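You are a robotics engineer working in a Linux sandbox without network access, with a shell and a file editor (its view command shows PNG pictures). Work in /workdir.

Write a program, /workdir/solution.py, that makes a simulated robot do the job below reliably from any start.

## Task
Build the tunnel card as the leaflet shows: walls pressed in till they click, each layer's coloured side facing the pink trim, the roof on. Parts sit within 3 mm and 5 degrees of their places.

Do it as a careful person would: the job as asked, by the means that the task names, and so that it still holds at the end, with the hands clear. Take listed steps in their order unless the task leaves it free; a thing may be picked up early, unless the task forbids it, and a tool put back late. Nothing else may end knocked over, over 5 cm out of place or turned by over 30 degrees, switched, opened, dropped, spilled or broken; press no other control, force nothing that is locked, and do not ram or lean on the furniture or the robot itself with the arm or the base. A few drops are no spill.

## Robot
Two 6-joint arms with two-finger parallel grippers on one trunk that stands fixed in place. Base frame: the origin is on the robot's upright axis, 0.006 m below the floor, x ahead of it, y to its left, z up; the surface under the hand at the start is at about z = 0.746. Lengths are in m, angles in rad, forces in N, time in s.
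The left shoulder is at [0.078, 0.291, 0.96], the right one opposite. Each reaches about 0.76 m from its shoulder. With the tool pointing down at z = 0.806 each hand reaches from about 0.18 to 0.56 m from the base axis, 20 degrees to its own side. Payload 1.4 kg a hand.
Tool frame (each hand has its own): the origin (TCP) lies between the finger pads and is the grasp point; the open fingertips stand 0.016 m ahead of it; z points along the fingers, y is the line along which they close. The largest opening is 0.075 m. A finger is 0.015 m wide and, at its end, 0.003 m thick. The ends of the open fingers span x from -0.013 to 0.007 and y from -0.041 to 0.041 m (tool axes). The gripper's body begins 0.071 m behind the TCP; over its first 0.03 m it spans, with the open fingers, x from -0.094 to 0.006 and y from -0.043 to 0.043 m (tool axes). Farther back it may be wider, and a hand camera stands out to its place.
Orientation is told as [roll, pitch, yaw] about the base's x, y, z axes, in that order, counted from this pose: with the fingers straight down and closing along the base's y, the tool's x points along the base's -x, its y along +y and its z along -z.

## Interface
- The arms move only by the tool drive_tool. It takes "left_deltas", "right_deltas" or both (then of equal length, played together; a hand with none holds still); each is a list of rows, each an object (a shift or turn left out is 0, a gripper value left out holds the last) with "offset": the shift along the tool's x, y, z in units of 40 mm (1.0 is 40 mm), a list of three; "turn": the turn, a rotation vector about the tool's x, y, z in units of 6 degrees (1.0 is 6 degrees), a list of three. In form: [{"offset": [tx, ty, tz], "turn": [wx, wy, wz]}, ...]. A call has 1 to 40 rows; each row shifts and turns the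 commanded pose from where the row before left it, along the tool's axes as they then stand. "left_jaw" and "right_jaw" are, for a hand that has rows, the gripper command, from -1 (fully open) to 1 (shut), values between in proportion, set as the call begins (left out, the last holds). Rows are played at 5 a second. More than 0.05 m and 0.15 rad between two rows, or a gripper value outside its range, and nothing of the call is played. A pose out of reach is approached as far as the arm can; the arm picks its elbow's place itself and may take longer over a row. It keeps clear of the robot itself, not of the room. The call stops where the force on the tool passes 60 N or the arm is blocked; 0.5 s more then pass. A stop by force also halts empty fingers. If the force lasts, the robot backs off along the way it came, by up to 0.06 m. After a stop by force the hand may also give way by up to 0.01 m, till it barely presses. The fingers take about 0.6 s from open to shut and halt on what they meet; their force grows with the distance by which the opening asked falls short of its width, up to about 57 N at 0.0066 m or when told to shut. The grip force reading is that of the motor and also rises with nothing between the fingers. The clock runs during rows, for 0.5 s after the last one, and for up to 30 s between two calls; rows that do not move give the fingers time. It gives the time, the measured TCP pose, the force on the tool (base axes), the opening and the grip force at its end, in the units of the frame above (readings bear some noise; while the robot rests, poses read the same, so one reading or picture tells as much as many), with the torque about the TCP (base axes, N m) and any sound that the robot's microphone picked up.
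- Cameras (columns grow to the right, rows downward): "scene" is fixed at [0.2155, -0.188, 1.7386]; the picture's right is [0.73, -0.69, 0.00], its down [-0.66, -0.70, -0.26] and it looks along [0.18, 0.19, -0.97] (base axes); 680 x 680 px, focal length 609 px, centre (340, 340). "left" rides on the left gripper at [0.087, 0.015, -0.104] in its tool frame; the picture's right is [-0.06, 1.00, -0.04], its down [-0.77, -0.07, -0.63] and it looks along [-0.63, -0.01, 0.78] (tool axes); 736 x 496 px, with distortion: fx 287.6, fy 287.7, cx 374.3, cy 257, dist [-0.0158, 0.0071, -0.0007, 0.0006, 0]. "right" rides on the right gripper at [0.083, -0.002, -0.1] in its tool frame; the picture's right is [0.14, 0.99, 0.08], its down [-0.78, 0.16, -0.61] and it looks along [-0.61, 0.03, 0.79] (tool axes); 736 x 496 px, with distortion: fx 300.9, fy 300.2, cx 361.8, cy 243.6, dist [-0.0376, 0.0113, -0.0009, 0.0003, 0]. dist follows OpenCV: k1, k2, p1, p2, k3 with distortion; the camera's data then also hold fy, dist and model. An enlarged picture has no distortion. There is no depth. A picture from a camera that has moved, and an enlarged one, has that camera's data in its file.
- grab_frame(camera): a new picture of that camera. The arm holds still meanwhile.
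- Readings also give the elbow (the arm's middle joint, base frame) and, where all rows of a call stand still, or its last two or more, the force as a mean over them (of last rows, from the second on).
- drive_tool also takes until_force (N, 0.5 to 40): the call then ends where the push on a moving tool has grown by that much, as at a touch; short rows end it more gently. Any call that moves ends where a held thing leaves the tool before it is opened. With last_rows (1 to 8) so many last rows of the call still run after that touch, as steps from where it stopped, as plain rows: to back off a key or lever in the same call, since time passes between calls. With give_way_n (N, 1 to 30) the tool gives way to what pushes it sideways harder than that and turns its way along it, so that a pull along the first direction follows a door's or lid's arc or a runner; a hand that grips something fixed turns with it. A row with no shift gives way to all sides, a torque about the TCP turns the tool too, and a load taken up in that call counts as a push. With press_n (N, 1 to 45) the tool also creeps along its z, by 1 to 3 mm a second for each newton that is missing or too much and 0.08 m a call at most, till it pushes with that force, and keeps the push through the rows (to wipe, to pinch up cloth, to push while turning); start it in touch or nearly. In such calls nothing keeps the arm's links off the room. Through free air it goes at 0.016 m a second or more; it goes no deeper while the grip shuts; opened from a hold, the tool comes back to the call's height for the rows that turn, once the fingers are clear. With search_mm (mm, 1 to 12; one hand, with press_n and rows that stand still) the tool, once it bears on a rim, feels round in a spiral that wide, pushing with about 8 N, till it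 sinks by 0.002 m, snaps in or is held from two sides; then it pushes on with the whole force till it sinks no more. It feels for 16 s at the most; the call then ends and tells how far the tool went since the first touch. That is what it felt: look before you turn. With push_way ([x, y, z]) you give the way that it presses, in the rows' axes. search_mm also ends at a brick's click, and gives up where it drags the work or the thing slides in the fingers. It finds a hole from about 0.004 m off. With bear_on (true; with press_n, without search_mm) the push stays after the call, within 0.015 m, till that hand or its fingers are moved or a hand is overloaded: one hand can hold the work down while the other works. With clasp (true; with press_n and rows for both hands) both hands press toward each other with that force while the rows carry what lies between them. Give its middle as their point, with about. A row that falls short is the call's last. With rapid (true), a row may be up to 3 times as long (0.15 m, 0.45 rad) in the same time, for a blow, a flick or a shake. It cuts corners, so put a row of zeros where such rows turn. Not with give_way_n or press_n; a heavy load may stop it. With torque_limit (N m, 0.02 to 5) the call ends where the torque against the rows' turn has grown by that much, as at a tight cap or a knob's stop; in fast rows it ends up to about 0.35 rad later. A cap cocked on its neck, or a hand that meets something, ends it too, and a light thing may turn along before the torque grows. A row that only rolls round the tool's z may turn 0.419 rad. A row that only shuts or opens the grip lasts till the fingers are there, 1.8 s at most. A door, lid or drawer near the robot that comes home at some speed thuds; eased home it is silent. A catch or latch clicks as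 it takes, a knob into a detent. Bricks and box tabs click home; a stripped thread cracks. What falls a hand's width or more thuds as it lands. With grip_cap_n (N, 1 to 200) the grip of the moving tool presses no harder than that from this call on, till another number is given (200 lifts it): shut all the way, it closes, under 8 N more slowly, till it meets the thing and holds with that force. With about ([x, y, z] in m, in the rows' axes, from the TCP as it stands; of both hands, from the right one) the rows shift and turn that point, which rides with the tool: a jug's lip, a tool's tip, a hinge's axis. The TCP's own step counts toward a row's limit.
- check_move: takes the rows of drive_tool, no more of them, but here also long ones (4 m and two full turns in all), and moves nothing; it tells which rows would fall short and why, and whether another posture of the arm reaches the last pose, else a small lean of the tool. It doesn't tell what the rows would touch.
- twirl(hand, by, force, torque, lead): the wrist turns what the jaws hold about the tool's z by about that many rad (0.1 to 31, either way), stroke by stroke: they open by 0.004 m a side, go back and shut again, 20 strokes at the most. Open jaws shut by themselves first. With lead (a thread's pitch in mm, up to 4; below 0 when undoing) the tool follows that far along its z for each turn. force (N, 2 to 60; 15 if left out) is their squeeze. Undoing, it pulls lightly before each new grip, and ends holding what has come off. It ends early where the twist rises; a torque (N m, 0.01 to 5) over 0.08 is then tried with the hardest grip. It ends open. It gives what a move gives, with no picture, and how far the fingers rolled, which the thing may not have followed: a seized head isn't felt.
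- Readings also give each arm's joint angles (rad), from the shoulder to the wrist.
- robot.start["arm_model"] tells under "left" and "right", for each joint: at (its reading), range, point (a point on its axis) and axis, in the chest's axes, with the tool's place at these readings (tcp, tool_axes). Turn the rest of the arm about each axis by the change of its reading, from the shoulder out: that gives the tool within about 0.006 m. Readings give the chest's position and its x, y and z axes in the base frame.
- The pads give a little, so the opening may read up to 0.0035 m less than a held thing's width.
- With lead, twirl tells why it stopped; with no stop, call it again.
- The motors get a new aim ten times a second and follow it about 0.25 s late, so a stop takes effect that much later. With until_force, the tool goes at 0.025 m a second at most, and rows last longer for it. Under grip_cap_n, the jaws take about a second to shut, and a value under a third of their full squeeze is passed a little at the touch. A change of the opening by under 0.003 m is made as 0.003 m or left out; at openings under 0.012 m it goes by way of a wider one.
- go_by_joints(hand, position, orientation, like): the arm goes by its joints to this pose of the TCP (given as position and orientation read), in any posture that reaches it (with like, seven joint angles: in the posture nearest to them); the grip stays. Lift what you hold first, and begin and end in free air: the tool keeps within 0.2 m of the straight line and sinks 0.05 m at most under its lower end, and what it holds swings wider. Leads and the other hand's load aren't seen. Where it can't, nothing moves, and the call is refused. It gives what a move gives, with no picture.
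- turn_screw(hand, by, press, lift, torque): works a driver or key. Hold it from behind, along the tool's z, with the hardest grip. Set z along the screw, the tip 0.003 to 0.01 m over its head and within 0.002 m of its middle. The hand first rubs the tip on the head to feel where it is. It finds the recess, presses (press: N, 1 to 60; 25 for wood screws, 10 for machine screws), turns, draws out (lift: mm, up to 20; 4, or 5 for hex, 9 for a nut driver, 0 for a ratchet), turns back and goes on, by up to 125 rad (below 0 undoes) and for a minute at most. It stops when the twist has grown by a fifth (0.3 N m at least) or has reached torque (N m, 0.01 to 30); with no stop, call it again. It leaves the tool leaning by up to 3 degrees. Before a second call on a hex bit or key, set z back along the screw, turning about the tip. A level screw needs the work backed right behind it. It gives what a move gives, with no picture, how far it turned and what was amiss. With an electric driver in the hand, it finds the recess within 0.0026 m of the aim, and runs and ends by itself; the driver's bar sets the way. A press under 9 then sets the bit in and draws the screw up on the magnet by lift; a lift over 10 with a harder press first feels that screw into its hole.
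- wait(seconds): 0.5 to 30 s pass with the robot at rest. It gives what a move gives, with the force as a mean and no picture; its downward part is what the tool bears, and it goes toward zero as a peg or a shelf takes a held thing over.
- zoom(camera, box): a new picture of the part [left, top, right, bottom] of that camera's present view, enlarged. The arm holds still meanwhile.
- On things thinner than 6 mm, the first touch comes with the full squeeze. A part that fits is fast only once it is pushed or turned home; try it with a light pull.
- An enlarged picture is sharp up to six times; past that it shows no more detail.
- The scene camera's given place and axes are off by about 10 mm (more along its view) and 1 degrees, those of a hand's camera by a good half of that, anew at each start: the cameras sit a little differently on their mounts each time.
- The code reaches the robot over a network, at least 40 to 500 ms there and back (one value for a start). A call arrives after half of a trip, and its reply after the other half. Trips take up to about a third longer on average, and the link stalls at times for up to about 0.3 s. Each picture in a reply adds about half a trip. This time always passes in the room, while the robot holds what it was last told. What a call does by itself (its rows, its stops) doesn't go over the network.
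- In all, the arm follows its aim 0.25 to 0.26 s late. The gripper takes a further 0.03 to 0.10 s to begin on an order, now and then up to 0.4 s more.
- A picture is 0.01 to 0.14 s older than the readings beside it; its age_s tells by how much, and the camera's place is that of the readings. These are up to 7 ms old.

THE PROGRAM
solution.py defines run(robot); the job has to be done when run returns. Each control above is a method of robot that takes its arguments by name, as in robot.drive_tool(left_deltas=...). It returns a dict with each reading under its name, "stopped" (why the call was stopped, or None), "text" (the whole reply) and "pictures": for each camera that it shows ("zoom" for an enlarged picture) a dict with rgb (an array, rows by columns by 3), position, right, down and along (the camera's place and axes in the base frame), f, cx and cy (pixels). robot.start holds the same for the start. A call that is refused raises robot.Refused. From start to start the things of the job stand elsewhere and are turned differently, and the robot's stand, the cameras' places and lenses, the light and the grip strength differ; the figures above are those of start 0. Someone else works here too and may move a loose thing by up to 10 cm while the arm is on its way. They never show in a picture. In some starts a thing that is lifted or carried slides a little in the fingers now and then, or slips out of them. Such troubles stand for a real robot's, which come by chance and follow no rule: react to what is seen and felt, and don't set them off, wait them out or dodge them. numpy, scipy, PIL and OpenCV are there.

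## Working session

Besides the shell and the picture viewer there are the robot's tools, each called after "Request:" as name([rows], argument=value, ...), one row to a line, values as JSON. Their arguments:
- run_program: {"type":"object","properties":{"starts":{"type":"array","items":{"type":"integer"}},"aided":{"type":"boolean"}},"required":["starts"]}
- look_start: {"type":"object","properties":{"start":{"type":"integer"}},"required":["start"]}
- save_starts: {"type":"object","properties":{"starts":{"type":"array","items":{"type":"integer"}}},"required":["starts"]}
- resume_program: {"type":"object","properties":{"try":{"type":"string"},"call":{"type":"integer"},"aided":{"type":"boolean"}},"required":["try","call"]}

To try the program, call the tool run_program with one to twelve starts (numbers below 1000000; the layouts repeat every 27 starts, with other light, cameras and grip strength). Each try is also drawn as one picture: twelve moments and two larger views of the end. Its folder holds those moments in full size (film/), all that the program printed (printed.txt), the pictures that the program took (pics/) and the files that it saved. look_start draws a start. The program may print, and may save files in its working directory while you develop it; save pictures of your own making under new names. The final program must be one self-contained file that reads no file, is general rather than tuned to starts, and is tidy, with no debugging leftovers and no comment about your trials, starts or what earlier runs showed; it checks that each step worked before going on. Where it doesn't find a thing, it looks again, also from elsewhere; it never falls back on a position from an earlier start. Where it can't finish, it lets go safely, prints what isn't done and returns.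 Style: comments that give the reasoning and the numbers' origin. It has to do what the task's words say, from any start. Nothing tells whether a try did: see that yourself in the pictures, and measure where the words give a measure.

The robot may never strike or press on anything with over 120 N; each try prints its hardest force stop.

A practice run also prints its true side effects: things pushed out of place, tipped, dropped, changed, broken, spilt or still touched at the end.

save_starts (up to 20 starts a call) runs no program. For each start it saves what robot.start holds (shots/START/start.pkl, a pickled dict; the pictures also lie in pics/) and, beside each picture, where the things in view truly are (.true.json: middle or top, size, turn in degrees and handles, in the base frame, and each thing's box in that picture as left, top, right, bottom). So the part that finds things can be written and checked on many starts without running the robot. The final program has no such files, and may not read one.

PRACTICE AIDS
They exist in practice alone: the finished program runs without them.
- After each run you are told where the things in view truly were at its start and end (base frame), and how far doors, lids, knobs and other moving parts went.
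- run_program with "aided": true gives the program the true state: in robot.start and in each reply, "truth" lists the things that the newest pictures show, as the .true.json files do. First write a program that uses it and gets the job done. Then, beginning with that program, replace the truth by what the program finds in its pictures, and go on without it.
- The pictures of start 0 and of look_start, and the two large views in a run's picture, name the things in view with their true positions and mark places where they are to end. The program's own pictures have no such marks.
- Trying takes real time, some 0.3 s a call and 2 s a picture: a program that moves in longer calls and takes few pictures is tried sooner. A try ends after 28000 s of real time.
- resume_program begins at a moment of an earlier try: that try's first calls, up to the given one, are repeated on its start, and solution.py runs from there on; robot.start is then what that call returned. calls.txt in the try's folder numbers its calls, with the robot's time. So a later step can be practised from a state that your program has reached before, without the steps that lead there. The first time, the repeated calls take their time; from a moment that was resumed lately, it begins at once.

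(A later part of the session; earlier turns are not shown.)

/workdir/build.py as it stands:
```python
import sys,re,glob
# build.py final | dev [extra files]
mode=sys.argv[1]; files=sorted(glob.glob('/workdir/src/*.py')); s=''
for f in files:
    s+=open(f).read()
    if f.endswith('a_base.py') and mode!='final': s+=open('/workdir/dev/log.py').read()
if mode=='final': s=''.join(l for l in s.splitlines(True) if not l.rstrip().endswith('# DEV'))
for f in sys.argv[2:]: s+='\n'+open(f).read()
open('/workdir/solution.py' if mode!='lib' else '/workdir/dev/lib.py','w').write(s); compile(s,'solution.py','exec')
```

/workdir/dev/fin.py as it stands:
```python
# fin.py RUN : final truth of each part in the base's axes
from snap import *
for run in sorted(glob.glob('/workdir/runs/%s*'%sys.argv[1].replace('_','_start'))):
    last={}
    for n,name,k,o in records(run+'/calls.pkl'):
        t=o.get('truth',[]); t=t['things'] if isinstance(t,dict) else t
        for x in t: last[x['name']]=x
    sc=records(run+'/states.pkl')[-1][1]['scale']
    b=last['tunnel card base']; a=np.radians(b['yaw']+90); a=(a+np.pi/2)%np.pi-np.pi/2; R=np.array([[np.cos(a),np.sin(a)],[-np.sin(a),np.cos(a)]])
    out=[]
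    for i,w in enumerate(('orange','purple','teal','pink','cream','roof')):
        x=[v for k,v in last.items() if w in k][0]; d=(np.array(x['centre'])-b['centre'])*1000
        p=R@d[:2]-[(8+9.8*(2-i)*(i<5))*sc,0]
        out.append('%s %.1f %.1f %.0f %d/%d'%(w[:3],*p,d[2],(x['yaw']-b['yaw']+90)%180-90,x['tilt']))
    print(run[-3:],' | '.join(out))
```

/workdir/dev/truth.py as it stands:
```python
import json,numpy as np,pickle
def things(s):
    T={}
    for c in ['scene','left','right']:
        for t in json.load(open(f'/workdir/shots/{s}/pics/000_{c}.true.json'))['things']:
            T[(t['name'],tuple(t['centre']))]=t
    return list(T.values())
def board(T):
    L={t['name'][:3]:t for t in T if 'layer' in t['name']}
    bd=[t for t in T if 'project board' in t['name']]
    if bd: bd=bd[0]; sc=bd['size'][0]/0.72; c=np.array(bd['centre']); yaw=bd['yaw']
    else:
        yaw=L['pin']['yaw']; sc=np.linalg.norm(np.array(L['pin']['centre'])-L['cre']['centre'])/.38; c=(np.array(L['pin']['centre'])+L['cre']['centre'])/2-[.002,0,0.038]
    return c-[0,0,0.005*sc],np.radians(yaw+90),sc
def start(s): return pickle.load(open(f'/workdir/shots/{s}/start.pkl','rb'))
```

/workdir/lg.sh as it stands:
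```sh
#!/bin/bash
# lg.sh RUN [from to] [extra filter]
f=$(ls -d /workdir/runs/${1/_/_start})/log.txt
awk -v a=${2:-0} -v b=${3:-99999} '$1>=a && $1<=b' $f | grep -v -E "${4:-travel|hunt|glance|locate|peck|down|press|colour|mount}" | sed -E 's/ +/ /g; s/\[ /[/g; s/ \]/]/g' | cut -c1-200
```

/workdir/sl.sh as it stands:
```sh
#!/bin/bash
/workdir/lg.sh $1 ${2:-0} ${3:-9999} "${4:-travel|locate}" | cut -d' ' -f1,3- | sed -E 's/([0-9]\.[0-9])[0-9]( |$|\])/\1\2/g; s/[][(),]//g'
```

```bash
cd /workdir && cat src/g_find.py src/h_plan.py; cat dev/log.py; ls dev; df -h /workdir | tail -1
```

```text
# ---------------------------------------------------------------------------------------------
# Finding the board and the parts
# ---------------------------------------------------------------------------------------------

def viewpoint(arm, target, distance, tilt, towards):
    """The tool pose from which the target is seen 20 degrees off the fingers' direction, that
    is in the middle of the half of the picture that the fingers leave free."""
    T = pose(turn=pointing(tilt, towards))
    sight = T[:3, :3] @ (-np.sin(20 * DEG), 0, np.cos(20 * DEG))
    return shifted(T, np.array(target) - distance * sight - arm.camera(T)[:3, 3])


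def look_from(cell, arm, target, distance, tilt, towards, room=25):
    """Go to the free viewpoint nearest to the one wished for, and take a picture. If the board
    is not made out in it, other viewpoints are tried."""
    beside, tried = cell.other(arm).balls(), []
    changes = cell.random.normal(size=(400, 3)) * np.linspace(0, 3, 400)[:, None]
    for change in sorted(changes, key=np.linalg.norm):
        # From more than 70 degrees to the side the layers are seen only edge on.
        wish = (distance, tilt, towards) + change * (25, 8, 12)
        T = viewpoint(arm, target, *wish[:2], np.clip(wish[2], -70, 70))
        new = len(tried) < 4 and all(np.linalg.norm(change - old) > 2 for old in tried)
        if new and arm.joints_for(T)[1] > 12 and cell.clearance(arm, T, 75, beside=beside) > room:
            cell.travel(arm, T, 75)
            view = cell.glance(arm)
            if view.sure:
                return view
            tried.append(change)
    raise Trouble(f"the {arm.name} arm finds no view of the board")


def park(cell, arm):
    """Draw the arm back to its own side, out of the other one's way."""
    T = pose((270, 300 * arm.side, 990), pointing(10, -30 * arm.side))
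    cell.travel(arm, scaled(arm.foot() @ T, 1 / cell.scale))


class Part(Body):
    """A part to be built in. place: its pose on the base. rim: how far above that place its foot
    meets the rim that it has to pass. turns: the turns that leave it looking the same."""

    def __init__(self, kind, name, stand, place):
        shape, grasps, self.rim, self.play = {
            "wall": (wall_shape(), wall_grasps(), BASE_TOP - SLOT_FLOOR, (0.5, 0.5)),
            "layer": (layer_shape(None), layer_grasps(), SLOT_FLOOR + WALL_HEIGHT - BASE_TOP, (0.45, 1.2)),
            "roof": (roof_shape(), roof_grasps(), ROOF_POCKET, (0.6, 0.6))}[kind]
        super().__init__(pose(stand), shape, name)
        self.kind, self.grasps, self.place = kind, grasps, pose(place)
        self.placed, self.clicked, self.setbacks = False, False, 0
        self.arm = self.grasp = None    # the arm that held it last, and how it meant to
        self.turns = [np.eye(4)] + [HALF_TURN] * (kind != "layer")


def look_around(cell):
    """Pictures of each half of the board from several sides. From these alone it is worked out
    where the board lies and how the arms err."""
    cell.sightings, views = [], {}
    for arm in cell.arms:
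        park(cell, arm)
    for arm in cell.arms:
        s = arm.side
        views[s] = [look_from(cell, arm, (x, y * s, 0), distance, tilt, towards * s, room)
                    for x, y, distance, tilt, towards, room in
                    ((-20, 80, 430, 15, -30, 110), (0, 200, 380, 5, 0, 90), (0, 30, 360, 25, -70, 70),
                     (0, 280, 350, 20, 20, 60), (40, 200, 340, 15, -45, 50))]
        park(cell, arm)
    return views


def survey(cell):
    """Find the board and the parts on it, and put these in the leaflet's order."""
    walls = [Part("wall", name, (*stand, 0), (SLOT_X, SLOT_Y * np.sign(stand[1]), SLOT_FLOOR))
             for name, stand in zip(("left wall", "right wall"), WALL_STANDS)]
    layers = [Part("layer", "layer", (*stand, 0), (SLOT_X, 0, BASE_TOP)) for stand in LAYER_STANDS]
    roof = Part("roof", "roof", ROOF_STAND, (SLOT_X, 0, SLOT_FLOOR + WALL_HEIGHT - ROOF_POCKET))
    cell.parts = walls + layers + [roof]
    for arm in cell.arms:
        # Dark fingers may not stand out from what lies behind them; then from another place.
        if not cell.calibrate_mount(arm):
            park(cell, arm)
            cell.calibrate_mount(arm)
    views = look_around(cell)
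    for part in cell.parts:
        seen = views[np.sign(part.T[1, 3])]
        if part.kind == "layer":
            still_there(cell, part, seen)
        else:
            hunt(part, seen[1:], cell.bodies(), *all_round([part.T], 50, 48 if part is roof else 18))
    # Light and cameras shift the colours, so the five are matched with the leaflet as a whole.
    faces = {layer: face_colour(cell, layer, views[1] + views[-1]) for layer in layers}
    layers = max(permutations(layers), key=lambda order: sum(
        unit(faces[layer]) @ unit(colour) for layer, (_, _, colour) in zip(order, LAYERS)))
    for groove, (layer, (name, window, _)) in enumerate(zip(layers, LAYERS)):
        LOG('colour', name, faces[layer], layer.T[:2, 3])  # DEV
        layer.name, layer.shape = name + " layer", layer_shape(window)
        layer.place[0, 3] += GROOVE_PITCH * (2 - groove)
    cell.parts = [*walls, *layers, roof]
    SNAP('survey', views[1] + views[-1], cell.bodies())  # DEV


def seek(cell, part):
    """Look for a part that is not where it was."""
    x, y = part.T[:2, 3]
    arm = cell.arms[int(y < 0)]
    views = [look_from(cell, arm, (x, y, 0), 360, tilt, towards * arm.side, 70)
             for tilt, towards in ((5, 0), (20, 20), (20, -50))]
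    part.T = shifted(levelled(part.T), 8 * UP * (part.kind == "roof"))
    # Walls and layers look alike, so the edges of the other parts are left out of the pictures.
    known = [body for body in cell.bodies() if body is not part]
    for view in views:
        points = np.vstack([carry(b.T, edge_points(b, view, known, gap=2)[0]) for b in known[1:]])
        view.cover(points, np.full(len(points), 1.5))
    found = hunt(part, views, cell.bodies(), *all_round([part.T], 100, 48))
    SNAP('hunted ' + part.name, views, cell.bodies())  # DEV
    if found < 0.6: raise ValueError('lost')  # DEV
    if found < 0.6:
        raise Trouble(f"the {part.name} is not to be found")


def face_colour(cell, layer, views):
    """The colour of the band above the layer's window, on the side towards the robot."""
    points = carry(layer.T, list(product([-1.6], range(-50, 51, 4), (82, 85))))
    samples = [np.ones((1, 3))]
    for view in views:
        at, eye = view.pixel(view.project(carry(inverse(view.T), points))), view.T[:3, 3]
        facing = unit(points - eye) @ layer.T[:3, 0] > 0.25
        samples.append(view.rgb[at][facing & ~hidden(points, eye, cell.bodies()) & (view.usable[at] > 0)])
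    return np.median(np.vstack(samples), axis=0)


def still_there(cell, part, views):
    """Measure a part anew where it was last seen at rest. A layer may lean in its stand."""
    start, results = part.T, []
    for lean in (0, -2, 2, -4, 4) if part.kind == "layer" else (0,):
        slack = ((0.4, 1.5, 0.3), (0.2, 1.5, 0.3)) if part.kind == "layer" else ((1.5, 1.5, 0.4), (0.5, 0.5, 1))
        part.expect(start @ pose(turn=(0, lean * DEG, 0)), *slack)
        results.append((locate(part, views, cell.bodies(), cell.random), part.T))
    found, part.T = best([(0.55, start)] + results)
    SNAP('there ' + part.name, views, cell.bodies())  # DEV
    return found > 0.55


def measure_tunnel(cell, views):
    """Find where the base has crept or been pushed to, with all that is built on it."""
    base, shape = cell.base, Shape()
    shape.edges, shape.boxes = list(base.shape.edges), list(base.shape.boxes)
    for part in cell.built():
        place = np.tile(part.place[:3, 3], 2)
        shape.boxes += list(part.shape.boxes + place)
        if part.kind == "wall":
            shape.edges += list(part.shape.edges + np.r_[place, np.zeros(8)])
    tunnel = Body(base.T, shape.done(), "tunnel")
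    bodies = [cell.board, tunnel] + [part for part in cell.parts if not part.placed]
    tunnel.expect(levelled(base.T), (2, 2, 0.2), (0.1, 0.1, 1))
    if locate(tunnel, views, bodies, cell.random, 0.72) < 0.5 \
            and hunt(tunnel, views, bodies, *all_round([levelled(base.T)], 100, 30)) < 0.5:
        SNAP('no tunnel', views, cell.bodies())  # DEV
        raise Trouble("the base is not to be seen")
    moved = tunnel.T @ inverse(base.T)
    for body in [base] + cell.built():
        body.T = moved @ body.T


def levelled(T):
    """The nearest pose that lies flat on the board."""
    return pose(T[:3, 3] * [1, 1, 0], UP * np.arctan2(T[1, 0], T[0, 0]))


def refine(cell, views, part):
    """Adjust cameras, base, walls and this part together: how they lie to each other then
    comes out to about 0.2 mm, better than where any of them is."""
    walls = [wall for wall in cell.built() if wall.kind == "wall"]
    cell.base.expect(levelled(cell.base.T), (2, 2, 0.2), (0.1, 0.1, 1))
    for wall in walls:
        wall.expect(cell.seat(wall), 0.3, 0.3)
    for view in views:
        view.expect(view.T, 1, 0.3)
    things = [cell.base, *walls, part]
    return fit(views, cell.bodies(), [cell.board] + things, views + things, NARROW)[part]


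# ---------------------------------------------------------------------------------------------
# Choosing grasps. The board lies at the edge of the arms' reach, so the tool has to be tilted,
# and a part that one hand can take may have to be put in by the other.
# ---------------------------------------------------------------------------------------------

# T: the tool in the part's axes. width: what lies between the fingers. cost: how much worse than
# an upright grasp at the middle it is; costs are added up over a plan.
Grasp = namedtuple("Grasp", "T width cost")
HALF_TURN = pose(turn=UP * np.pi)
LIFT = 28       # takes a part out of its stand, which is 18 high, even if the arm trails


def wall_grasps():
    return [Grasp(pose((x, 0, 86), pointing(tilt, 0)), 12, tilt / 10 - x / 8)
            for tilt in range(0, 66, 5) for x in (-2, -12)]


def layer_grasps():
    """By the band above the window, with the tool tilted within the layer's plane."""
    return [Grasp(pose((0, y * side, 81), pointing(tilt, -90 * side)), 3,
                  abs(tilt) / 20 + (y / 35) ** 2 + (tilt < 0) + (y * tilt < 0))
            for side in (1, -1) for tilt in range(-38, 75, 8) for y in range(-51, 52, 17)]


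def roof_grasps():
    """Across its width; or, where that is out of reach, by an end, with a finger in the window."""
    across = [Grasp(pose((0, y * side, z), pointing(tilt, -90 * side)), 59,
                    abs(tilt) / 20 + (y / 40) ** 2 + (z - 11) / 2 + (tilt < 0))
              for side in (1, -1) for tilt in range(-32, 57, 8) for y in range(-60, 61, 20)
              for z in (11, 13) if y * tilt >= 0]
    ends = [Grasp(pose((-tilt / 3, y, z), pointing(tilt, 0)), 25, 5 + tilt / 20 + (z - 11) / 2)
            for y in (-62.5, 62.5) for tilt in range(0, 49, 8) for z in (13, 18)]
    return across + ends


def gape(grasp):
    """The opening with which to come at a part."""
    return min(grasp.width + 20, 75)


def effort(cell, arm, poses, opening, **others):
    """A cost that grows as reach or room get tight at any of these tool poses."""
    reach = min(arm.joints_for(T)[1] for T in poses)
    if reach < 3:
        return np.inf
    room = min(cell.clearance(arm, T, opening, **others) for T in poses)
    return 40 / reach + 8 / room if room > 1.2 else np.inf


def approach(T):
    """From where the hand comes to a grasp: half from above, half along its fingers."""
    return shifted(T, 30 * (UP - T[:3, 2]))


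def ways_to_take(cell, part):
    """Cost, arm, grasp and the part's pose for each way to take the part."""
    ways = []
    for arm, grasp, turn in product(cell.arms, part.grasps, part.turns):
        T = part.T @ turn @ grasp.T
        cost = effort(cell, arm, [T, shifted(T, LIFT * UP), approach(T)], gape(grasp))
        ways.append((cost, arm, grasp, part.T @ turn))
    return [way for way in ways if way[0] < np.inf]


def effort_to_put(cell, arm, part, grasp):
    """From above its opening down to its seat or, for a layer, to where it may jam."""
    poses = [shifted(cell.seat(part), height * UP) @ grasp.T
             for height in (part.rim + 16, max(part.rim - 45, 0))]
    return effort(cell, arm, poses, grasp.width + 8, ignore=[part]) + grasp.cost


def meeting_place(cell, part, giver, given, taker, grasp):
    """A pose of the part, in free air, at which one hand can take it from the other."""
    beside = giver.hand(given.T, given.width + 12)
    centres, radii = taker.hand(grasp.T, gape(grasp))
    if (cdist(centres, beside[0]) - beside[1] - radii[:, None]).min() < 8:
        return None
    places = []
    for step in cell.random.normal((-70, 0, 150, 0, -0.2, 0), (60, 70, 25, .2, .25, .25), (150, 6)):
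        P = pose(step[:3], step[3:])
        reach = min(arm.joints_for(T)[1] for arm, g in ((giver, given), (taker, grasp))
                    for T in (P @ g.T, approach(P @ g.T)))
        places.append((min(reach, 40) - 20 * np.linalg.norm(step[3:]), P))
    for merit, P in sorted(places, key=lambda place: -place[0])[:30]:
        if merit > 5 and min(cell.clearance(arm, P @ g.T, gape(g), grip=(part, inverse(g.T)))
                             for arm, g in ((giver, given), (taker, grasp))) > 25:
            return P
    return None


def plan(cell, part):
    """The least cost, that way to take the part, and a handover (pose, new grasp) if needed."""
    takes = ways_to_take(cell, part)
    plans = [(way[0] + effort_to_put(cell, way[1], part, way[2]), way, None) for way in takes]
    if min([cost for cost, _, _ in plans], default=np.inf) > 14:
        puts = [(effort_to_put(cell, arm, part, grasp), arm, grasp)
                for arm, grasp in product(cell.arms, part.grasps)]
        plans += [(way[0] + way[2].cost / 2 + cost + 6, way, grasp)
                  for way in takes for cost, arm, grasp in puts if arm is not way[1]]
    # After a setback, chance has a say, so that the same thing is not tried over and over.
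    plans.sort(key=lambda entry: entry[0] + part.setbacks * cell.random.normal())
    for cost, way, grasp in plans:
        if cost == np.inf:
            break
        arm = way[1]
        place = None if grasp is None else meeting_place(cell, part, arm, way[2], cell.other(arm), grasp)
        if grasp is None or place is not None:
            LOG('plan', part.name, cost, arm.name, GR(way[2].T), *(('HAND', GR(grasp.T), SIX(place)) if grasp else ()))  # DEV
            return cost, way[1:], grasp and (place, grasp)
    return np.inf, None, None
import pickle, time, traceback
np.set_printoptions(precision=2, suppress=True, linewidth=250)
DEV = dict(calls=0, t=0.0, n=0)
def LOG(*a):
    with open('log.txt', 'a') as f:
        print('%d %.0fs' % (DEV['calls'], DEV['t']), *[round(float(x), 3) if isinstance(x, (float, np.floating)) else x for x in a], file=f)
def SIX(T): return step_between(np.eye(4), T) / [1, 1, 1, DEG, DEG, DEG]
def SNAP(tag, views, bodies):
    DEV['n'] += 1
    with open('snaps.pkl', 'ab') as f:
        pickle.dump(dict(tag=tag, call=DEV['calls'], views=[(v.T, [(v.src, np.packbits(v.usable))]) for v in views], bodies=[(b.name, b.T) for b in bodies]), f)
class Spy:
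    def __init__(s, robot): s.r = robot; s.start = robot.start; s.Refused = robot.Refused
    def __getattr__(s, name):
        def call(**k):
            if 'cell' in DEV:
                with open('states.pkl', 'ab') as f: pickle.dump((DEV['calls'], STATE(DEV['cell'])), f)
            DEV['calls'] += 1
            o = getattr(s.r, name)(**k)
            DEV['t'] = o.get('time', DEV['t'])
            for c, d in o.get('pictures', {}).items(): d['src'] = '%03d_%s' % (DEV['calls'], c)
            if name not in ('zoom', 'grab_frame'):
                extra = [l for l in o['text'].split('\n') if not l.startswith(('time', 'left_', 'right_', 'chest', 'left joints', 'right joints'))]
                if extra or o['stopped']: LOG('  TEXT', extra, o['stopped'])
            with open('calls.pkl', 'ab') as f: pickle.dump((DEV['calls'], name, k, {a: b for a, b in o.items() if a != 'pictures'}), f)
            return o
        return call
def GR(G): return '(%.0f %.0f %.0f|t%.0f to%.0f%s)' % (*G[:3, 3], np.degrees(np.arccos(np.clip(-G[2, 2], -1, 1))), np.degrees(np.arctan2(-G[1, 0], -G[0, 0])), ' flip' if G[2, 0] > 0.01 else '')
def STATE(cell):
    return dict(stand=cell.stand, scale=cell.scale, base=cell.base.T, sight=[(a.name, q, T) for a, q, T in cell.sightings],
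                arms=[dict({k: getattr(a, k) for k in ('mount', 'command', 'errors', 'rest', 'grip')}, held=a.held and a.held.name) for a in cell.arms],
                parts=[(p.kind, p.name, p.T, p.place, p.placed, p.clicked, p.arm and p.arm.name, p.grasp and tuple(p.grasp)) for p in cell.parts])
def RESTORE(cell, s):
    cell.stand, cell.scale, cell.base.T = s['stand'], s['scale'], s['base']; cell.parts = []
    cell.sightings = [(cell.arms[a == 'right'], q, T) for a, q, T in s['sight']]
    for kind, name, T, place, placed, *more in s['parts']:
        p = Part(kind, name, (0, 0, 0), place[:3, 3]); p.T, p.placed = T, placed; cell.parts.append(p)
        if more: p.clicked, p.arm = more[0], more[1] and cell.arms[more[1] == 'right']
        p.grasp = Grasp(*more[2]) if len(more) > 2 and more[2] else p.grasps[6] if kind == 'wall' else None
        if kind == 'layer': p.shape, p.colour = [(layer_shape(l[1]), l[2]) for l in LAYERS if l[0] in name][0]
    for a, d in zip(cell.arms, s['arms']):
        vars(a).update(d); a.held = next((p for p in cell.parts if p.name == d['held']), None)
        if a.held: a.held.arm = a
        for p in cell.parts:
            if p.arm is a and d.get('grasp') and not p.placed: p.grasp = Grasp(*d['grasp'])
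aik.py
b0.py
b0w.py
b1.py
b2.py
b3.py
b4.py
b5.py
b6.py
b7.py
bh.py
common.py
crop.py
dims.py
downs.py
e.py
e1.py
e2.py
ed.py
exp_head.py
fake.py
fin.py
help.py
j1.py
j2.py
j3.py
kin.py
lag.py
lib.py
log.py
m.png
p1.py
p2.py
pics.py
pk.py
plot.py
replay.py
resume.py
snap.py
st.py
stiff.py
stiff2.py
sum.py
t1.py
t10.py
t11.py
t12.py
t13.py
t14.py
t15.py
t16.py
t2.py
t3.py
t4.py
t5.py
t6.py
t7.py
t8.py
t9.py
tr.py
truth.py
x1.py
x2.py
x3.py
xh.py
xp.py
xq.py
z1.py
z2.py
z3.py
/dev/vda        252G  7.0G   75G   9% /
```

```bash
cd /workdir && export OMP_NUM_THREADS=1 && python3 build.py lib && cd dev && timeout 500 python3 fake.py 0 5 2>&1 | tail -30; cd .. && python3 build.py dev && cp -r src src_065
```

```text
The tunnel card is built.
0 11s 184 lef 4 l(-2 t20); rig 3 r(-2 t10); ora 5 r(0 t42 R); pur 12 r(-51 t58 R); pur 5 l(0 t50 L); tea 4 r(0 t42 R); pin 4 r(0 t26 R); cre 4 l(0 t42 L); roo 7 r(0 13|t32 R)
The tunnel card is built.
5 10s 160 lef 4 l(-2 t15); rig 3 r(-2 t0); ora 4 r(0 t18 R); pur 5 l(0 t50 L); tea 4 r(0 t26 R); pin 4 r(0 t18 R); cre 4 l(0 t42 L); roo 5 r(0 13|t0 R)
```

Request:
run_program(starts=[118,120,121,122,123,124,125,126,127,128,129,130], aided=true)

```text
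start 118: the program ran to its end; ended at 741 s after 403 calls; force stops 0; side effects: none; picture: runs/065_start118/film.png
truly, at the start (base frame, m): orange sky layer middle [0.403, -0.275, 0.792], turned -90.0 degrees; purple hill layer middle [0.56, 0.076, 0.785], turned -90.0 degrees; teal tree layer middle [0.399, 0.076, 0.788], turned -90.0 degrees; pink tulip layer middle [0.482, -0.275, 0.791], turned -90.0 degrees; cream window layer middle [0.476, 0.076, 0.793], turned -90.0 degrees; tunnel card roof middle [0.565, -0.303, 0.764], turned 90.0 degrees; white grooved wall middle [0.496, 0.166, 0.799], turned 98.0 degrees; white grooved wall middle [0.441, -0.39, 0.799], turned 90.0 degrees; beech feed block middle [0.453, 0.705, 0.77], turned -48.0 degrees; black hand wheel middle [0.552, 0.663, 0.787], turned -92.0 degrees; black bearing clamp middle [0.417, 0.761, 0.752], turned -87.0 degrees; silver bearing block middle [0.417, 0.811, 0.763], turned -90.0 degrees
truly, at the end (base frame, m): orange sky layer middle [0.505, -0.097, 0.803], turned -89.0 degrees; purple hill layer middle [0.496, -0.097, 0.796], turned -89.0 degrees; teal tree layer middle [0.487, -0.098, 0.799], turned -89.0 degrees; pink tulip layer middle [0.478, -0.098, 0.802], turned -89.0 degrees; cream window layer middle [0.468, -0.098, 0.804], turned -89.0 degrees; tunnel card roof middle [0.486, -0.097, 0.852], turned -89.0 degrees; white grooved wall middle [0.486, -0.04, 0.803], turned 90.0 degrees; white grooved wall middle [0.487, -0.156, 0.803], turned 90.0 degrees; tunnel card base middle [0.479, -0.098, 0.756], turned -89.0 degrees; blue project board middle [0.478, -0.099, 0.755], turned -90.0 degrees
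The tunnel card is built.

start 120: the program ran to its end; ended at 642 s after 393 calls; force stops 0; side effects: none; picture: runs/065_start120/film.png
truly, at the start (base frame, m): orange sky layer middle [0.361, -0.2, 0.791], turned -96.0 degrees; purple hill layer middle [0.561, 0.148, 0.784], turned -96.0 degrees; teal tree layer middle [0.393, 0.165, 0.786], turned -96.0 degrees; pink tulip layer middle [0.444, -0.208, 0.79], turned -96.0 degrees; cream window layer middle [0.473, 0.157, 0.792], turned -95.0 degrees; tunnel card roof middle [0.537, -0.25, 0.761], turned 73.0 degrees; white grooved wall middle [0.506, 0.274, 0.798], turned 84.0 degrees; white grooved wall middle [0.373, -0.322, 0.798], turned 83.0 degrees; tunnel card base middle [0.459, -0.026, 0.754], turned -96.0 degrees; blue project board middle [0.457, -0.025, 0.753], turned -96.0 degrees
truly, at the end (base frame, m): orange sky layer middle [0.486, -0.03, 0.802], turned -99.0 degrees; purple hill layer middle [0.477, -0.028, 0.795], turned -99.0 degrees; teal tree layer middle [0.468, -0.027, 0.798], turned -99.0 degrees; pink tulip layer middle [0.458, -0.026, 0.801], turned -99.0 degrees; cream window layer middle [0.449, -0.025, 0.803], turned -99.0 degrees; tunnel card roof middle [0.469, -0.028, 0.853], turned 81.0 degrees; white grooved wall middle [0.477, 0.033, 0.802], turned 81.0 degrees; white grooved wall middle [0.459, -0.087, 0.802], turned 81.0 degrees; tunnel card base middle [0.46, -0.026, 0.754], turned -99.0 degrees; blue project board middle [0.457, -0.025, 0.753], turned -96.0 degrees
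The tunnel card is built.

start 121: the program ran to its end; ended at 527 s after 376 calls; force stops 0; side effects: none; picture: runs/065_start121/film.png
truly, at the start (base frame, m): orange sky layer middle [0.307, -0.314, 0.8], turned -94.0 degrees; purple hill layer middle [0.5, 0.045, 0.793], turned -94.0 degrees; teal tree layer middle [0.329, 0.057, 0.795], turned -94.0 degrees; pink tulip layer middle [0.39, -0.32, 0.799], turned -94.0 degrees; cream window layer middle [0.412, 0.051, 0.801], turned -94.0 degrees; tunnel card roof middle [0.459, -0.375, 0.769], turned 69.0 degrees; white grooved wall middle [0.44, 0.171, 0.807], turned 86.0 degrees; white grooved wall middle [0.342, -0.412, 0.807], turned 82.0 degrees; tunnel card base middle [0.4, -0.135, 0.762], turned -94.0 degrees; blue project board middle [0.399, -0.134, 0.761], turned -94.0 degrees; beech feed block middle [0.369, 0.649, 0.774], turned -87.0 degrees; black bearing clamp middle [0.4, 0.729, 0.756], turned -91.0 degrees; tunnel card leaflet middle [0.693, -0.119, 0.881], turned -93.0 degrees; silver bearing block middle [0.404, 0.779, 0.767], turned -94.0 degrees; parts rest middle [0.535, 0.714, 0.76], turned -94.0 degrees
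truly, at the end (base frame, m): orange sky layer middle [0.426, -0.134, 0.812], turned -93.0 degrees; purple hill layer middle [0.416, -0.134, 0.804], turned -93.0 degrees; teal tree layer middle [0.408, -0.134, 0.807], turned -93.0 degrees; pink tulip layer middle [0.397, -0.133, 0.81], turned -93.0 degrees; cream window layer middle [0.388, -0.133, 0.812], turned -93.0 degrees; tunnel card roof middle [0.406, -0.134, 0.863], turned 87.0 degrees; white grooved wall middle [0.41, -0.072, 0.811], turned 87.0 degrees; white grooved wall middle [0.404, -0.195, 0.811], turned 87.0 degrees; tunnel card base middle [0.399, -0.133, 0.762], turned -93.0 degrees; blue project board middle [0.399, -0.134, 0.761], turned -94.0 degrees; beech feed block middle [0.369, 0.649, 0.774], turned -87.0 degrees
The tunnel card is built.

start 122: the program ran to its end; ended at 558 s after 361 calls; force stops 0; side effects: none; picture: runs/065_start122/film.png
truly, at the start (base frame, m): orange sky layer middle [0.449, -0.264, 0.786], turned -90.0 degrees; purple hill layer middle [0.607, 0.101, 0.779], turned -90.0 degrees; teal tree layer middle [0.44, 0.1, 0.781], turned -90.0 degrees; pink tulip layer middle [0.529, -0.263, 0.785], turned -90.0 degrees; cream window layer middle [0.522, 0.1, 0.787], turned -90.0 degrees; tunnel card roof middle [0.604, -0.302, 0.757], turned -65.0 degrees; white grooved wall middle [0.539, 0.22, 0.793], turned 90.0 degrees; white grooved wall middle [0.496, -0.355, 0.793], turned 93.0 degrees; tunnel card base middle [0.524, -0.081, 0.749], turned -90.0 degrees; blue project board middle [0.522, -0.081, 0.748], turned -90.0 degrees
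truly, at the end (base frame, m): orange sky layer middle [0.528, -0.075, 0.798], turned -87.0 degrees; purple hill layer middle [0.518, -0.075, 0.791], turned -87.0 degrees; teal tree layer middle [0.509, -0.075, 0.793], turned -87.0 degrees; pink tulip layer middle [0.499, -0.076, 0.796], turned -87.0 degrees; cream window layer middle [0.491, -0.076, 0.798], turned -87.0 degrees; tunnel card roof middle [0.509, -0.075, 0.848], turned 93.0 degrees; white grooved wall middle [0.506, -0.015, 0.797], turned 93.0 degrees; white grooved wall middle [0.512, -0.136, 0.797], turned 93.0 degrees; tunnel card base middle [0.501, -0.076, 0.749], turned -87.0 degrees; blue project board middle [0.5, -0.075, 0.748], turned -87.0 degrees
The tunnel card is built.

start 123: the program ran to its end; ended at 686 s after 418 calls; force stops 0; side effects: none; picture: runs/065_start123/film.png
truly, at the start (base frame, m): orange sky layer middle [0.39, -0.24, 0.782], turned -85.0 degrees; purple hill layer middle [0.514, 0.127, 0.775], turned -85.0 degrees; teal tree layer middle [0.352, 0.111, 0.777], turned -85.0 degrees; pink tulip layer middle [0.468, -0.232, 0.781], turned -85.0 degrees; cream window layer middle [0.429, 0.119, 0.782], turned -85.0 degrees; tunnel card roof middle [0.554, -0.252, 0.753], turned -85.0 degrees; white grooved wall middle [0.438, 0.236, 0.789], turned 95.0 degrees; white grooved wall middle [0.438, -0.352, 0.789], turned 95.0 degrees; tunnel card base middle [0.449, -0.057, 0.746], turned -85.0 degrees; blue project board middle [0.447, -0.057, 0.745], turned -85.0 degrees; tunnel card leaflet middle [0.729, 0.016, 0.865], turned -85.0 degrees
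truly, at the end (base frame, m): orange sky layer middle [0.477, -0.052, 0.793], turned -84.0 degrees; purple hill layer middle [0.467, -0.052, 0.786], turned -84.0 degrees; teal tree layer middle [0.459, -0.053, 0.788], turned -85.0 degrees; pink tulip layer middle [0.45, -0.054, 0.792], turned -84.0 degrees; cream window layer middle [0.44, -0.055, 0.794], turned -84.0 degrees; tunnel card roof middle [0.459, -0.053, 0.841], turned -84.0 degrees; white grooved wall middle [0.453, 0.005, 0.793], turned 96.0 degrees; white grooved wall middle [0.464, -0.111, 0.793], turned 96.0 degrees; tunnel card base middle [0.451, -0.054, 0.746], turned -84.0 degrees; blue project board middle [0.447, -0.057, 0.745], turned -85.0 degrees; beech feed block middle [0.315, 0.664, 0.759], turned -24.0 degrees
The tunnel card is built.

start 124: the program ran to its end; ended at 664 s after 366 calls; force stops 0; side effects: none; picture: runs/065_start124/film.png
truly, at the start (base frame, m): orange sky layer middle [0.435, -0.304, 0.802], turned -95.0 degrees; purple hill layer middle [0.631, 0.058, 0.794], turned -95.0 degrees; teal tree layer middle [0.459, 0.072, 0.797], turned -95.0 degrees; pink tulip layer middle [0.517, -0.31, 0.8], turned -95.0 degrees; cream window layer middle [0.541, 0.065, 0.802], turned -95.0 degrees; tunnel card roof middle [0.602, -0.372, 0.771], turned 105.0 degrees; white grooved wall middle [0.572, 0.187, 0.809], turned 85.0 degrees; white grooved wall middle [0.463, -0.43, 0.809], turned 85.0 degrees; beech feed block middle [0.492, 0.633, 0.776], turned -114.0 degrees
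truly, at the end (base frame, m): orange sky layer middle [0.534, -0.117, 0.813], turned -91.0 degrees; purple hill layer middle [0.525, -0.117, 0.806], turned -91.0 degrees; teal tree layer middle [0.514, -0.117, 0.808], turned -92.0 degrees; pink tulip layer middle [0.505, -0.116, 0.812], turned -91.0 degrees; cream window layer middle [0.495, -0.116, 0.814], turned -91.0 degrees; tunnel card roof middle [0.516, -0.117, 0.865], turned -91.0 degrees; white grooved wall middle [0.516, -0.054, 0.813], turned 88.0 degrees; white grooved wall middle [0.513, -0.179, 0.813], turned 89.0 degrees; tunnel card base middle [0.507, -0.116, 0.763], turned -91.0 degrees; blue project board middle [0.505, -0.115, 0.762], turned -92.0 degrees
The tunnel card is built.

start 125: the program ran to its end; ended at 154 s after 90 calls; force stops 0; side effects: none; picture: runs/065_start125/film.png
truly, at the start (base frame, m): orange sky layer middle [0.329, -0.18, 0.785], turned -93.0 degrees; purple hill layer middle [0.507, 0.168, 0.778], turned -93.0 degrees; teal tree layer middle [0.344, 0.176, 0.781], turned -93.0 degrees; pink tulip layer middle [0.409, -0.184, 0.784], turned -93.0 degrees; cream window layer middle [0.422, 0.172, 0.786], turned -93.0 degrees; tunnel card roof middle [0.493, -0.241, 0.756], turned 72.0 degrees; white grooved wall middle [0.448, 0.288, 0.792], turned 87.0 degrees; white grooved wall middle [0.361, -0.299, 0.792], turned 87.0 degrees; tunnel card base middle [0.416, -0.006, 0.749], turned -93.0 degrees; blue project board middle [0.414, -0.006, 0.748], turned -93.0 degrees; tunnel card leaflet middle [0.676, 0.045, 0.868], turned -94.0 degrees
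truly, at the end (base frame, m): orange sky layer middle [0.329, -0.18, 0.785], turned -93.0 degrees; purple hill layer middle [0.507, 0.168, 0.778], turned -93.0 degrees; teal tree layer middle [0.344, 0.176, 0.781], turned -93.0 degrees; pink tulip layer middle [0.409, -0.184, 0.784], turned -93.0 degrees; cream window layer middle [0.422, 0.172, 0.786], turned -93.0 degrees; tunnel card roof middle [0.493, -0.241, 0.756], turned 72.0 degrees; white grooved wall middle [0.426, 0.052, 0.796], turned 87.0 degrees; white grooved wall middle [0.366, -0.351, 0.754], turned -89.0 degrees; tunnel card base middle [0.416, -0.006, 0.749], turned -93.0 degrees; blue project board middle [0.414, -0.006, 0.748], turned -93.0 degrees
Setback: the right arm was stopped in row 9 (right hand): the held thing left the tool; the commanded pose is now the measured one.
er
    seek(cell, part)
    ~~~~^^^^^^^^^^^^
  File "solution.py", line 1220, in seek
    if found < 0.6: raise ValueError('lost')  # DEV
                    ^^^^^^^^^^^^^^^^^^^^^^^^
ValueError: lost

start 126: the program ran to its end; ended at 601 s after 372 calls; force stops 0; side effects: none; picture: runs/065_start126/film.png
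truly, at the start (base frame, m): orange sky layer middle [0.459, -0.114, 0.798], turned -85.0 degrees; purple hill layer middle [0.588, 0.261, 0.791], turned -85.0 degrees; teal tree layer middle [0.423, 0.246, 0.794], turned -85.0 degrees; pink tulip layer middle [0.541, -0.106, 0.797], turned -85.0 degrees; cream window layer middle [0.504, 0.253, 0.799], turned -85.0 degrees; tunnel card roof middle [0.625, -0.15, 0.769], turned 97.0 degrees; white grooved wall middle [0.511, 0.373, 0.806], turned 95.0 degrees; white grooved wall middle [0.524, -0.204, 0.806], turned 82.0 degrees; tunnel card base middle [0.521, 0.073, 0.761], turned -85.0 degrees; blue project board middle [0.52, 0.073, 0.76], turned -85.0 degrees
truly, at the end (base frame, m): orange sky layer middle [0.533, 0.075, 0.81], turned -84.0 degrees; purple hill layer middle [0.523, 0.074, 0.803], turned -84.0 degrees; teal tree layer middle [0.515, 0.073, 0.805], turned -84.0 degrees; pink tulip layer middle [0.505, 0.072, 0.808], turned -84.0 degrees; cream window layer middle [0.496, 0.071, 0.81], turned -84.0 degrees; tunnel card roof middle [0.515, 0.072, 0.859], turned 96.0 degrees; white grooved wall middle [0.508, 0.132, 0.809], turned 97.0 degrees; white grooved wall middle [0.521, 0.013, 0.809], turned 97.0 degrees; tunnel card base middle [0.507, 0.072, 0.761], turned -84.0 degrees; blue project board middle [0.5, 0.071, 0.76], turned -82.0 degrees
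The tunnel card is built.

start 127: the program ran to its end; ended at 534 s after 314 calls; force stops 0; side effects: none; picture: runs/065_start127/film.png
truly, at the start (base frame, m): orange sky layer middle [0.376, -0.235, 0.788], turned -85.0 degrees; purple hill layer middle [0.51, 0.158, 0.78], turned -85.0 degrees; teal tree layer middle [0.337, 0.143, 0.783], turned -85.0 degrees; pink tulip layer middle [0.46, -0.227, 0.786], turned -85.0 degrees; cream window layer middle [0.42, 0.15, 0.789], turned -85.0 degrees; tunnel card roof middle [0.552, -0.249, 0.757], turned -62.0 degrees; white grooved wall middle [0.43, 0.276, 0.795], turned 95.0 degrees; white grooved wall middle [0.426, -0.355, 0.795], turned 95.0 degrees; tunnel card base middle [0.44, -0.039, 0.749], turned -85.0 degrees; blue project board middle [0.438, -0.039, 0.748], turned -85.0 degrees
truly, at the end (base frame, m): orange sky layer middle [0.467, -0.036, 0.8], turned -85.0 degrees; purple hill layer middle [0.458, -0.037, 0.792], turned -85.0 degrees; teal tree layer middle [0.451, -0.037, 0.795], turned -86.0 degrees; pink tulip layer middle [0.438, -0.038, 0.798], turned -85.0 degrees; cream window layer middle [0.428, -0.04, 0.8], turned -85.0 degrees; tunnel card roof middle [0.448, -0.038, 0.852], turned 95.0 degrees; white grooved wall middle [0.442, 0.025, 0.799], turned 95.0 degrees; white grooved wall middle [0.453, -0.1, 0.799], turned 95.0 degrees; tunnel card base middle [0.44, -0.039, 0.749], turned -85.0 degrees; blue project board middle [0.438, -0.039, 0.748], turned -85.0 degrees
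The tunnel card is built.

start 128: the program ran to its end; ended at 649 s after 393 calls; force stops 0; side effects: none; picture: runs/065_start128/film.png
truly, at the start (base frame, m): orange sky layer middle [0.419, -0.248, 0.799], turned -87.0 degrees; purple hill layer middle [0.565, 0.135, 0.792], turned -87.0 degrees; teal tree layer middle [0.393, 0.125, 0.794], turned -87.0 degrees; pink tulip layer middle [0.503, -0.243, 0.798], turned -87.0 degrees; cream window layer middle [0.478, 0.13, 0.8], turned -87.0 degrees; tunnel card roof middle [0.593, -0.267, 0.769], turned -87.0 degrees; white grooved wall middle [0.489, 0.254, 0.807], turned 93.0 degrees; white grooved wall middle [0.466, -0.369, 0.807], turned 93.0 degrees; tunnel card base middle [0.489, -0.057, 0.761], turned -87.0 degrees; blue project board middle [0.487, -0.057, 0.76], turned -87.0 degrees
truly, at the end (base frame, m): orange sky layer middle [0.493, -0.057, 0.811], turned -89.0 degrees; purple hill layer middle [0.483, -0.058, 0.804], turned -90.0 degrees; teal tree layer middle [0.474, -0.057, 0.806], turned -91.0 degrees; pink tulip layer middle [0.464, -0.057, 0.81], turned -90.0 degrees; cream window layer middle [0.454, -0.057, 0.812], turned -90.0 degrees; tunnel card roof middle [0.473, -0.058, 0.862], turned -90.0 degrees; white grooved wall middle [0.472, 0.005, 0.811], turned 91.0 degrees; white grooved wall middle [0.473, -0.12, 0.811], turned 90.0 degrees; tunnel card base middle [0.465, -0.058, 0.761], turned -90.0 degrees; blue project board middle [0.462, -0.058, 0.76], turned -90.0 degrees
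The tunnel card is built.

start 129: the program ran to its end; ended at 579 s after 399 calls; force stops 0; side effects: none; picture: runs/065_start129/film.png
truly, at the start (base frame, m): orange sky layer middle [0.393, -0.326, 0.789], turned -89.0 degrees; purple hill layer middle [0.558, 0.05, 0.781], turned -89.0 degrees; teal tree layer middle [0.386, 0.048, 0.784], turned -89.0 degrees; pink tulip layer middle [0.479, -0.325, 0.787], turned -89.0 degrees; cream window layer middle [0.468, 0.049, 0.789], turned -89.0 degrees; tunnel card roof middle [0.56, -0.366, 0.758], turned -68.0 degrees; white grooved wall middle [0.487, 0.172, 0.796], turned 91.0 degrees; white grooved wall middle [0.436, -0.449, 0.796], turned 91.0 degrees; tunnel card base middle [0.474, -0.138, 0.75], turned -89.0 degrees; blue project board middle [0.472, -0.138, 0.749], turned -89.0 degrees
truly, at the end (base frame, m): orange sky layer middle [0.5, -0.137, 0.8], turned -89.0 degrees; purple hill layer middle [0.49, -0.137, 0.793], turned -89.0 degrees; teal tree layer middle [0.481, -0.137, 0.796], turned -89.0 degrees; pink tulip layer middle [0.471, -0.138, 0.799], turned -89.0 degrees; cream window layer middle [0.461, -0.137, 0.801], turned -89.0 degrees; tunnel card roof middle [0.48, -0.137, 0.852], turned 91.0 degrees; white grooved wall middle [0.48, -0.075, 0.8], turned 91.0 degrees; white grooved wall middle [0.481, -0.199, 0.8], turned 91.0 degrees; tunnel card base middle [0.473, -0.137, 0.75], turned -89.0 degrees; blue project board middle [0.472, -0.138, 0.749], turned -89.0 degrees; beech feed block middle [0.395, 0.636, 0.761], turned -132.0 degrees
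The tunnel card is built.

start 130: the program ran to its end; ended at 627 s after 351 calls; force stops 0; side effects: none; picture: runs/065_start130/film.png
truly, at the start (base frame, m): orange sky layer middle [0.411, -0.312, 0.788], turned -90.0 degrees; purple hill layer middle [0.576, 0.062, 0.781], turned -90.0 degrees; teal tree layer middle [0.404, 0.061, 0.783], turned -90.0 degrees; pink tulip layer middle [0.495, -0.312, 0.787], turned -90.0 degrees; cream window layer middle [0.488, 0.061, 0.789], turned -90.0 degrees; tunnel card roof middle [0.583, -0.341, 0.758], turned -90.0 degrees; white grooved wall middle [0.507, 0.184, 0.796], turned 90.0 degrees; white grooved wall middle [0.451, -0.435, 0.796], turned 90.0 degrees; tunnel card base middle [0.491, -0.125, 0.75], turned -90.0 degrees; blue project board middle [0.489, -0.125, 0.749], turned -90.0 degrees
truly, at the end (base frame, m): orange sky layer middle [0.518, -0.127, 0.8], turned -90.0 degrees; purple hill layer middle [0.509, -0.127, 0.793], turned -90.0 degrees; teal tree layer middle [0.5, -0.126, 0.795], turned -90.0 degrees; pink tulip layer middle [0.489, -0.127, 0.799], turned -90.0 degrees; cream window layer middle [0.48, -0.127, 0.801], turned -90.0 degrees; tunnel card roof middle [0.499, -0.126, 0.851], turned -90.0 degrees; white grooved wall middle [0.499, -0.065, 0.8], turned 90.0 degrees; white grooved wall middle [0.499, -0.188, 0.8], turned 90.0 degrees; tunnel card base middle [0.491, -0.126, 0.75], turned -90.0 degrees; blue project board middle [0.489, -0.125, 0.749], turned -90.0 degrees
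The tunnel card is built.
```

```bash
cd /workdir && export OMP_NUM_THREADS=1 && python3 dev/sum.py 065; cd dev; python3 fin.py 065; cd ..; grep "heard: pop" runs/065*/log.txt; ./sl.sh 065_125 | tail -30
```

```text
118 lef:0 P39/3/1 rig:0 P30/1/1 ora:0 w176(0.91 -3 -0 1 0 0 -0) pur:0 tea:0 p216(0.93 0.0 -0.1 92.5 0.3 0.7 0.2) loosen p227(0.88 0.1 0.1 92.6 0.3 0.3 0.3) loosen p246(0.86 0.1 0.3 84.4 -0.1 0.5 -0.3) loosen p273(0.90 -0.3 0.0 86.4 0.7 0.1 -0.1) loosen pin:1 cre:0 roo:0 P6/2/0
120 lef:0 P21/1/1 w73(0.78 2 0 -7 0 -1 0) rig:0 P18/1/1 ora:0 pur:0 p169(0.91 -0.6 -0.1 74.8 -3.4 1.2 -0.5) loosen p181(0.85 -0.3 0.3 72.7 -1.4 1.2 -0.6) loosen w213(0.81 -0 2 1 -0 -0 1) tea:1 pin:0 cre:0 roo:0 P6/3/0
121 w37(0.75 2 -0 -6 -0 -2 -0) lef:0 P12/1/1 rig:0 P9/1/1 ora:0 pur:0 w183(0.48 15 -4 -1 0 -0 6) w200(0.42 8 -2 -1 0 0 1) w219(0.43 4 4 -1 2 0 3) w253(0.43 11 0 -3 2 -0 2) tea:5 pin:0 cre:0 roo:0 P6/1/0
122 wide10(0.36) lef:0 P24/2/1 rig:0 P27/0/1 ora:0 pur:0 tea:0 p238(0.87 -0.2 0.5 91.3 0.9 0.5 -0.4) loosen pin:0 cre:0 w334(0.92 0 0 -5 2 0 0) roo:0 P6/1/0
123 lef:0 P6/1/1 rig:1 P9/1/1 ora:1 pur:4 w263(0.87 -3 -0 0 -0 0 0) tea:0 p269(0.93 0.1 -0.7 61.7 -1.7 -0.2 -0.0) loosen p281(0.91 1.2 -0.0 0.4 -0.3 -0.8 -0.2) w311(0.46 13 5 -2 3 -0 6) pin:1 p335(0.85 1.0 -0.6 73.2 3.3 -0.8 -0.0) loosen cre:1 roo:0 P6/1/0
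124 wide10(0.273) lef:0 P9/1/1 rig:0 P12/1/1 w126(0.78 5 -0 -0 0 -0 -3) ora:1 w207(0.91 -4 0 0 0 0 0) pur:0 tea:0 w272(0.37 5 1 6 3 -0 -6) pin:1 cre:0 w343(0.96 0 -0 -4 -6 -0 0) roo:0 P6/2/0
125 lef:0 P24/1/1 !79<right arm was stopped in row 9> EXC90
126 lef:0 P21/2/1 rig:0 P24/2/1 ora:0 pur:0 tea:0 p238(0.83 0.4 0.5 33.6 0.9 -0.6 -0.3) loosen pin:0 cre:1 roo:0 P6/0/0
127 w37(0.74 2 0 -7 0 -2 0) lef:0 P9/1/1 w73(0.72 2 -0 -6 -0 -1 0) rig:1 P6/2/1 ora:0 pur:0 tea:0 pin:1 cre:0 roo:0 P6/1/0
128 lef:0 P24/1/1 rig:0 P36/3/1 ora:0 pur:0 w199(0.47 4 0 0 1 -0 -2) tea:4 pin:0 cre:0 w372(0.90 -0 3 -1 0 0 0) roo:0 P6/1/0
129 w37(0.73 4 -0 -5 -0 -2 0) lef:1 P18/2/1 rig:0 P21/1/1 ora:0 pur:1 tea:0 p226(0.87 0.2 0.5 86.3 -0.6 -0.2 -0.2) loosen p238(0.93 -0.4 0.3 41.5 1.1 0.4 0.2) loosen w288(0.49 9 1 0 0 -0 6) w306(0.43 -6 6 -0 1 0 2) pin:2 cre:0 roo:0 P6/2/0
130 lef:0 P21/1/1 w77(0.80 3 -0 -8 -0 -2 -0) rig:0 P39/5/1 ora:0 pur:0 tea:0 w237(0.37 -2 3 -1 1 -0 0) w241(0.77 10 -1 -1 -1 -1 -1) w257(0.36 -17 4 -2 1 1 2) pin:2 cre:0 wide316(0.45) roo:0 P6/0/0
118 ora 0.4 0.5 47 0/0 | pur 0.5 0.7 40 0/0 | tea 0.6 -0.1 43 0/1 | pin 0.7 0.0 46 0/0 | cre -0.3 0.2 48 0/0 | roo -0.4 0.9 96 0/0
120 ora -0.3 0.1 48 0/0 | pur -0.0 0.7 41 0/0 | tea 0.4 0.3 44 0/1 | pin -0.2 -0.3 47 0/0 | cre 0.2 -0.7 49 0/0 | roo 1.5 -0.6 99 0/0
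121 ora 0.0 0.4 50 0/0 | pur -0.4 -0.1 42 0/0 | tea 1.2 -0.5 45 0/0 | pin -0.2 -0.1 48 0/0 | cre 0.4 -0.6 50 0/0 | roo -0.8 -0.6 101 0/0
122 ora 0.6 -0.4 49 0/0 | pur -0.0 0.1 42 0/0 | tea 0.4 0.6 44 0/0 | pin -0.3 0.1 47 0/0 | cre 1.1 0.5 49 0/0 | roo 0.4 0.6 99 0/0
123 ora 0.4 -0.7 47 0/0 | pur -0.4 0.3 40 0/0 | tea 0.6 0.2 42 -1/0 | pin 0.7 0.1 46 0/0 | cre -0.2 0.2 48 0/0 | roo 0.6 0.2 95 0/0
124 ora -0.5 -0.5 50 0/0 | pur 0.3 -0.7 43 0/0 | tea -0.9 -0.9 45 -1/0 | pin -0.2 -0.0 49 0/0 | cre -0.4 -0.2 51 0/0 | roo 1.1 -0.8 102 0/0
125 ora -103.7 -178.3 36 0/2 | pur 65.1 178.5 29 0/0 | tea -88.9 178.0 32 0/0 | pin 4.0 -178.1 35 0/0 | cre 7.6 178.1 37 0/2 | roo 81.7 -230.6 7 -15/0
126 ora -0.2 0.3 49 0/0 | pur -0.9 0.3 42 0/0 | tea 0.4 0.2 44 0/1 | pin -0.3 0.2 47 0/0 | cre 0.0 0.2 49 0/0 | roo 0.3 -0.8 98 0/0
127 ora -0.4 0.6 51 0/0 | pur 0.4 0.4 43 0/0 | tea 3.2 1.0 46 -1/1 | pin -0.1 1.2 49 0/0 | cre -0.5 0.0 51 0/0 | roo 0.1 0.3 103 0/0
128 ora 0.8 1.0 50 1/0 | pur 0.5 0.0 43 0/0 | tea 1.1 1.0 45 -1/1 | pin 0.8 1.0 49 0/0 | cre 0.4 1.0 51 0/0 | roo 0.1 0.0 101 0/0
129 ora -0.3 -0.5 50 0/0 | pur -0.6 -0.3 43 0/0 | tea 0.1 -0.1 46 0/0 | pin -0.2 -1.0 49 0/0 | cre -0.5 0.2 51 0/0 | roo -0.9 -0.1 102 0/0
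130 ora -0.2 -1.0 50 0/0 | pur 0.5 -1.0 43 0/0 | tea 1.1 0.0 45 0/0 | pin -0.2 -1.0 49 0/0 | cre 0.4 -1.0 51 0/0 | roo 0.1 0.0 101 0/0
54 watch left wall 0.839 -0.3 0.3 -4.1 0.0 0.2 -0.0 slid -0.2 -0.0 0.0 -0.0 0.0 0.0 base -0.2 -0.0 0.1 bend 0.0
54 IN left wall 0
55 press 3 1.045 4.2 -2.8 4.9
56 press 6 1.279 -2.6 0.9 6.6
57 press 9 1.259 -1.0 1.1 10.5
58 press 12 0.923 1.5 -1.2 14.4
59 press 15 1.062 3.5 -2.4 16.6
60 press 18 1.162 -3.9 2.8 20.3
61 press 21 1.416 -3.3 2.2 21.8
62 TEXT 'heard: snap' None
62 press 24 0.878 -3.9 3.2 21.4
63 PRESSED left wall 24 0.878 1
66 glance left 0.854 0.0 -0.1 0.8 0.1 -0.0 -0.0 0.937
67 glance right 0.933 -0.5 -0.3 0.3 -0.0 0.0 0.0 0.938
69 scan 0.8 0.8
69 PLACED left wall 0.8 -0.0 -0.1 -0.1 -0.1 0.1 0.1 base -0.4 0.0 -0.0 bow 0.061
69 plan right wall 2.247 right -2 0 86|t0 to-0
72 glance right 0.931 -0.7 0.4 1.2 0.0 0.1 0.3 0.938
77 closed 10.7 -0.2 -0.8 0.7 -0.0 0.0 0.0
79 TEXT 'stopped in row 9 right hand: the held thing left the tool; the commanded pose is now the measured one' stopped in row 9 right hand: the held thing left the tool; the commanded pose
79 TROUBLE the right arm was stopped in row 9 right hand: the held thing left the tool; the commanded pose is now the measured one
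86 glance right 0.706 -0.6 0.0 -0.1 -0.0 0.0 -0.1 0.938
88 glance right 0.887 0.5 0.0 -0.2 -0.0 -0.2 -0.0 0.938
90 glance right 0.841 0.8 -0.7 2.2 -0.1 0.1 0. 0.938
90 hunt right wall 0.137 0.336 38.9 -219.0 1.2 -0.0 1.7 30.4
90 hunt right wall 0.131 0.249 -39.6 -299.3 0.2 0.6 0.6 33.8
90 hunt right wall 0.126 0.2 -39.5 -300.5 0.1 -1.0 2.5 32.2
90 hunt right wall 0.122 0.2 91.3 -181.1 -0.3 -0.6 -0.3 18.6
90 hunt right wall 0.1 0.272 -40.3 -295.3 0.0 0.5 0.5 16.6
90 Traceback most recent call last:
```

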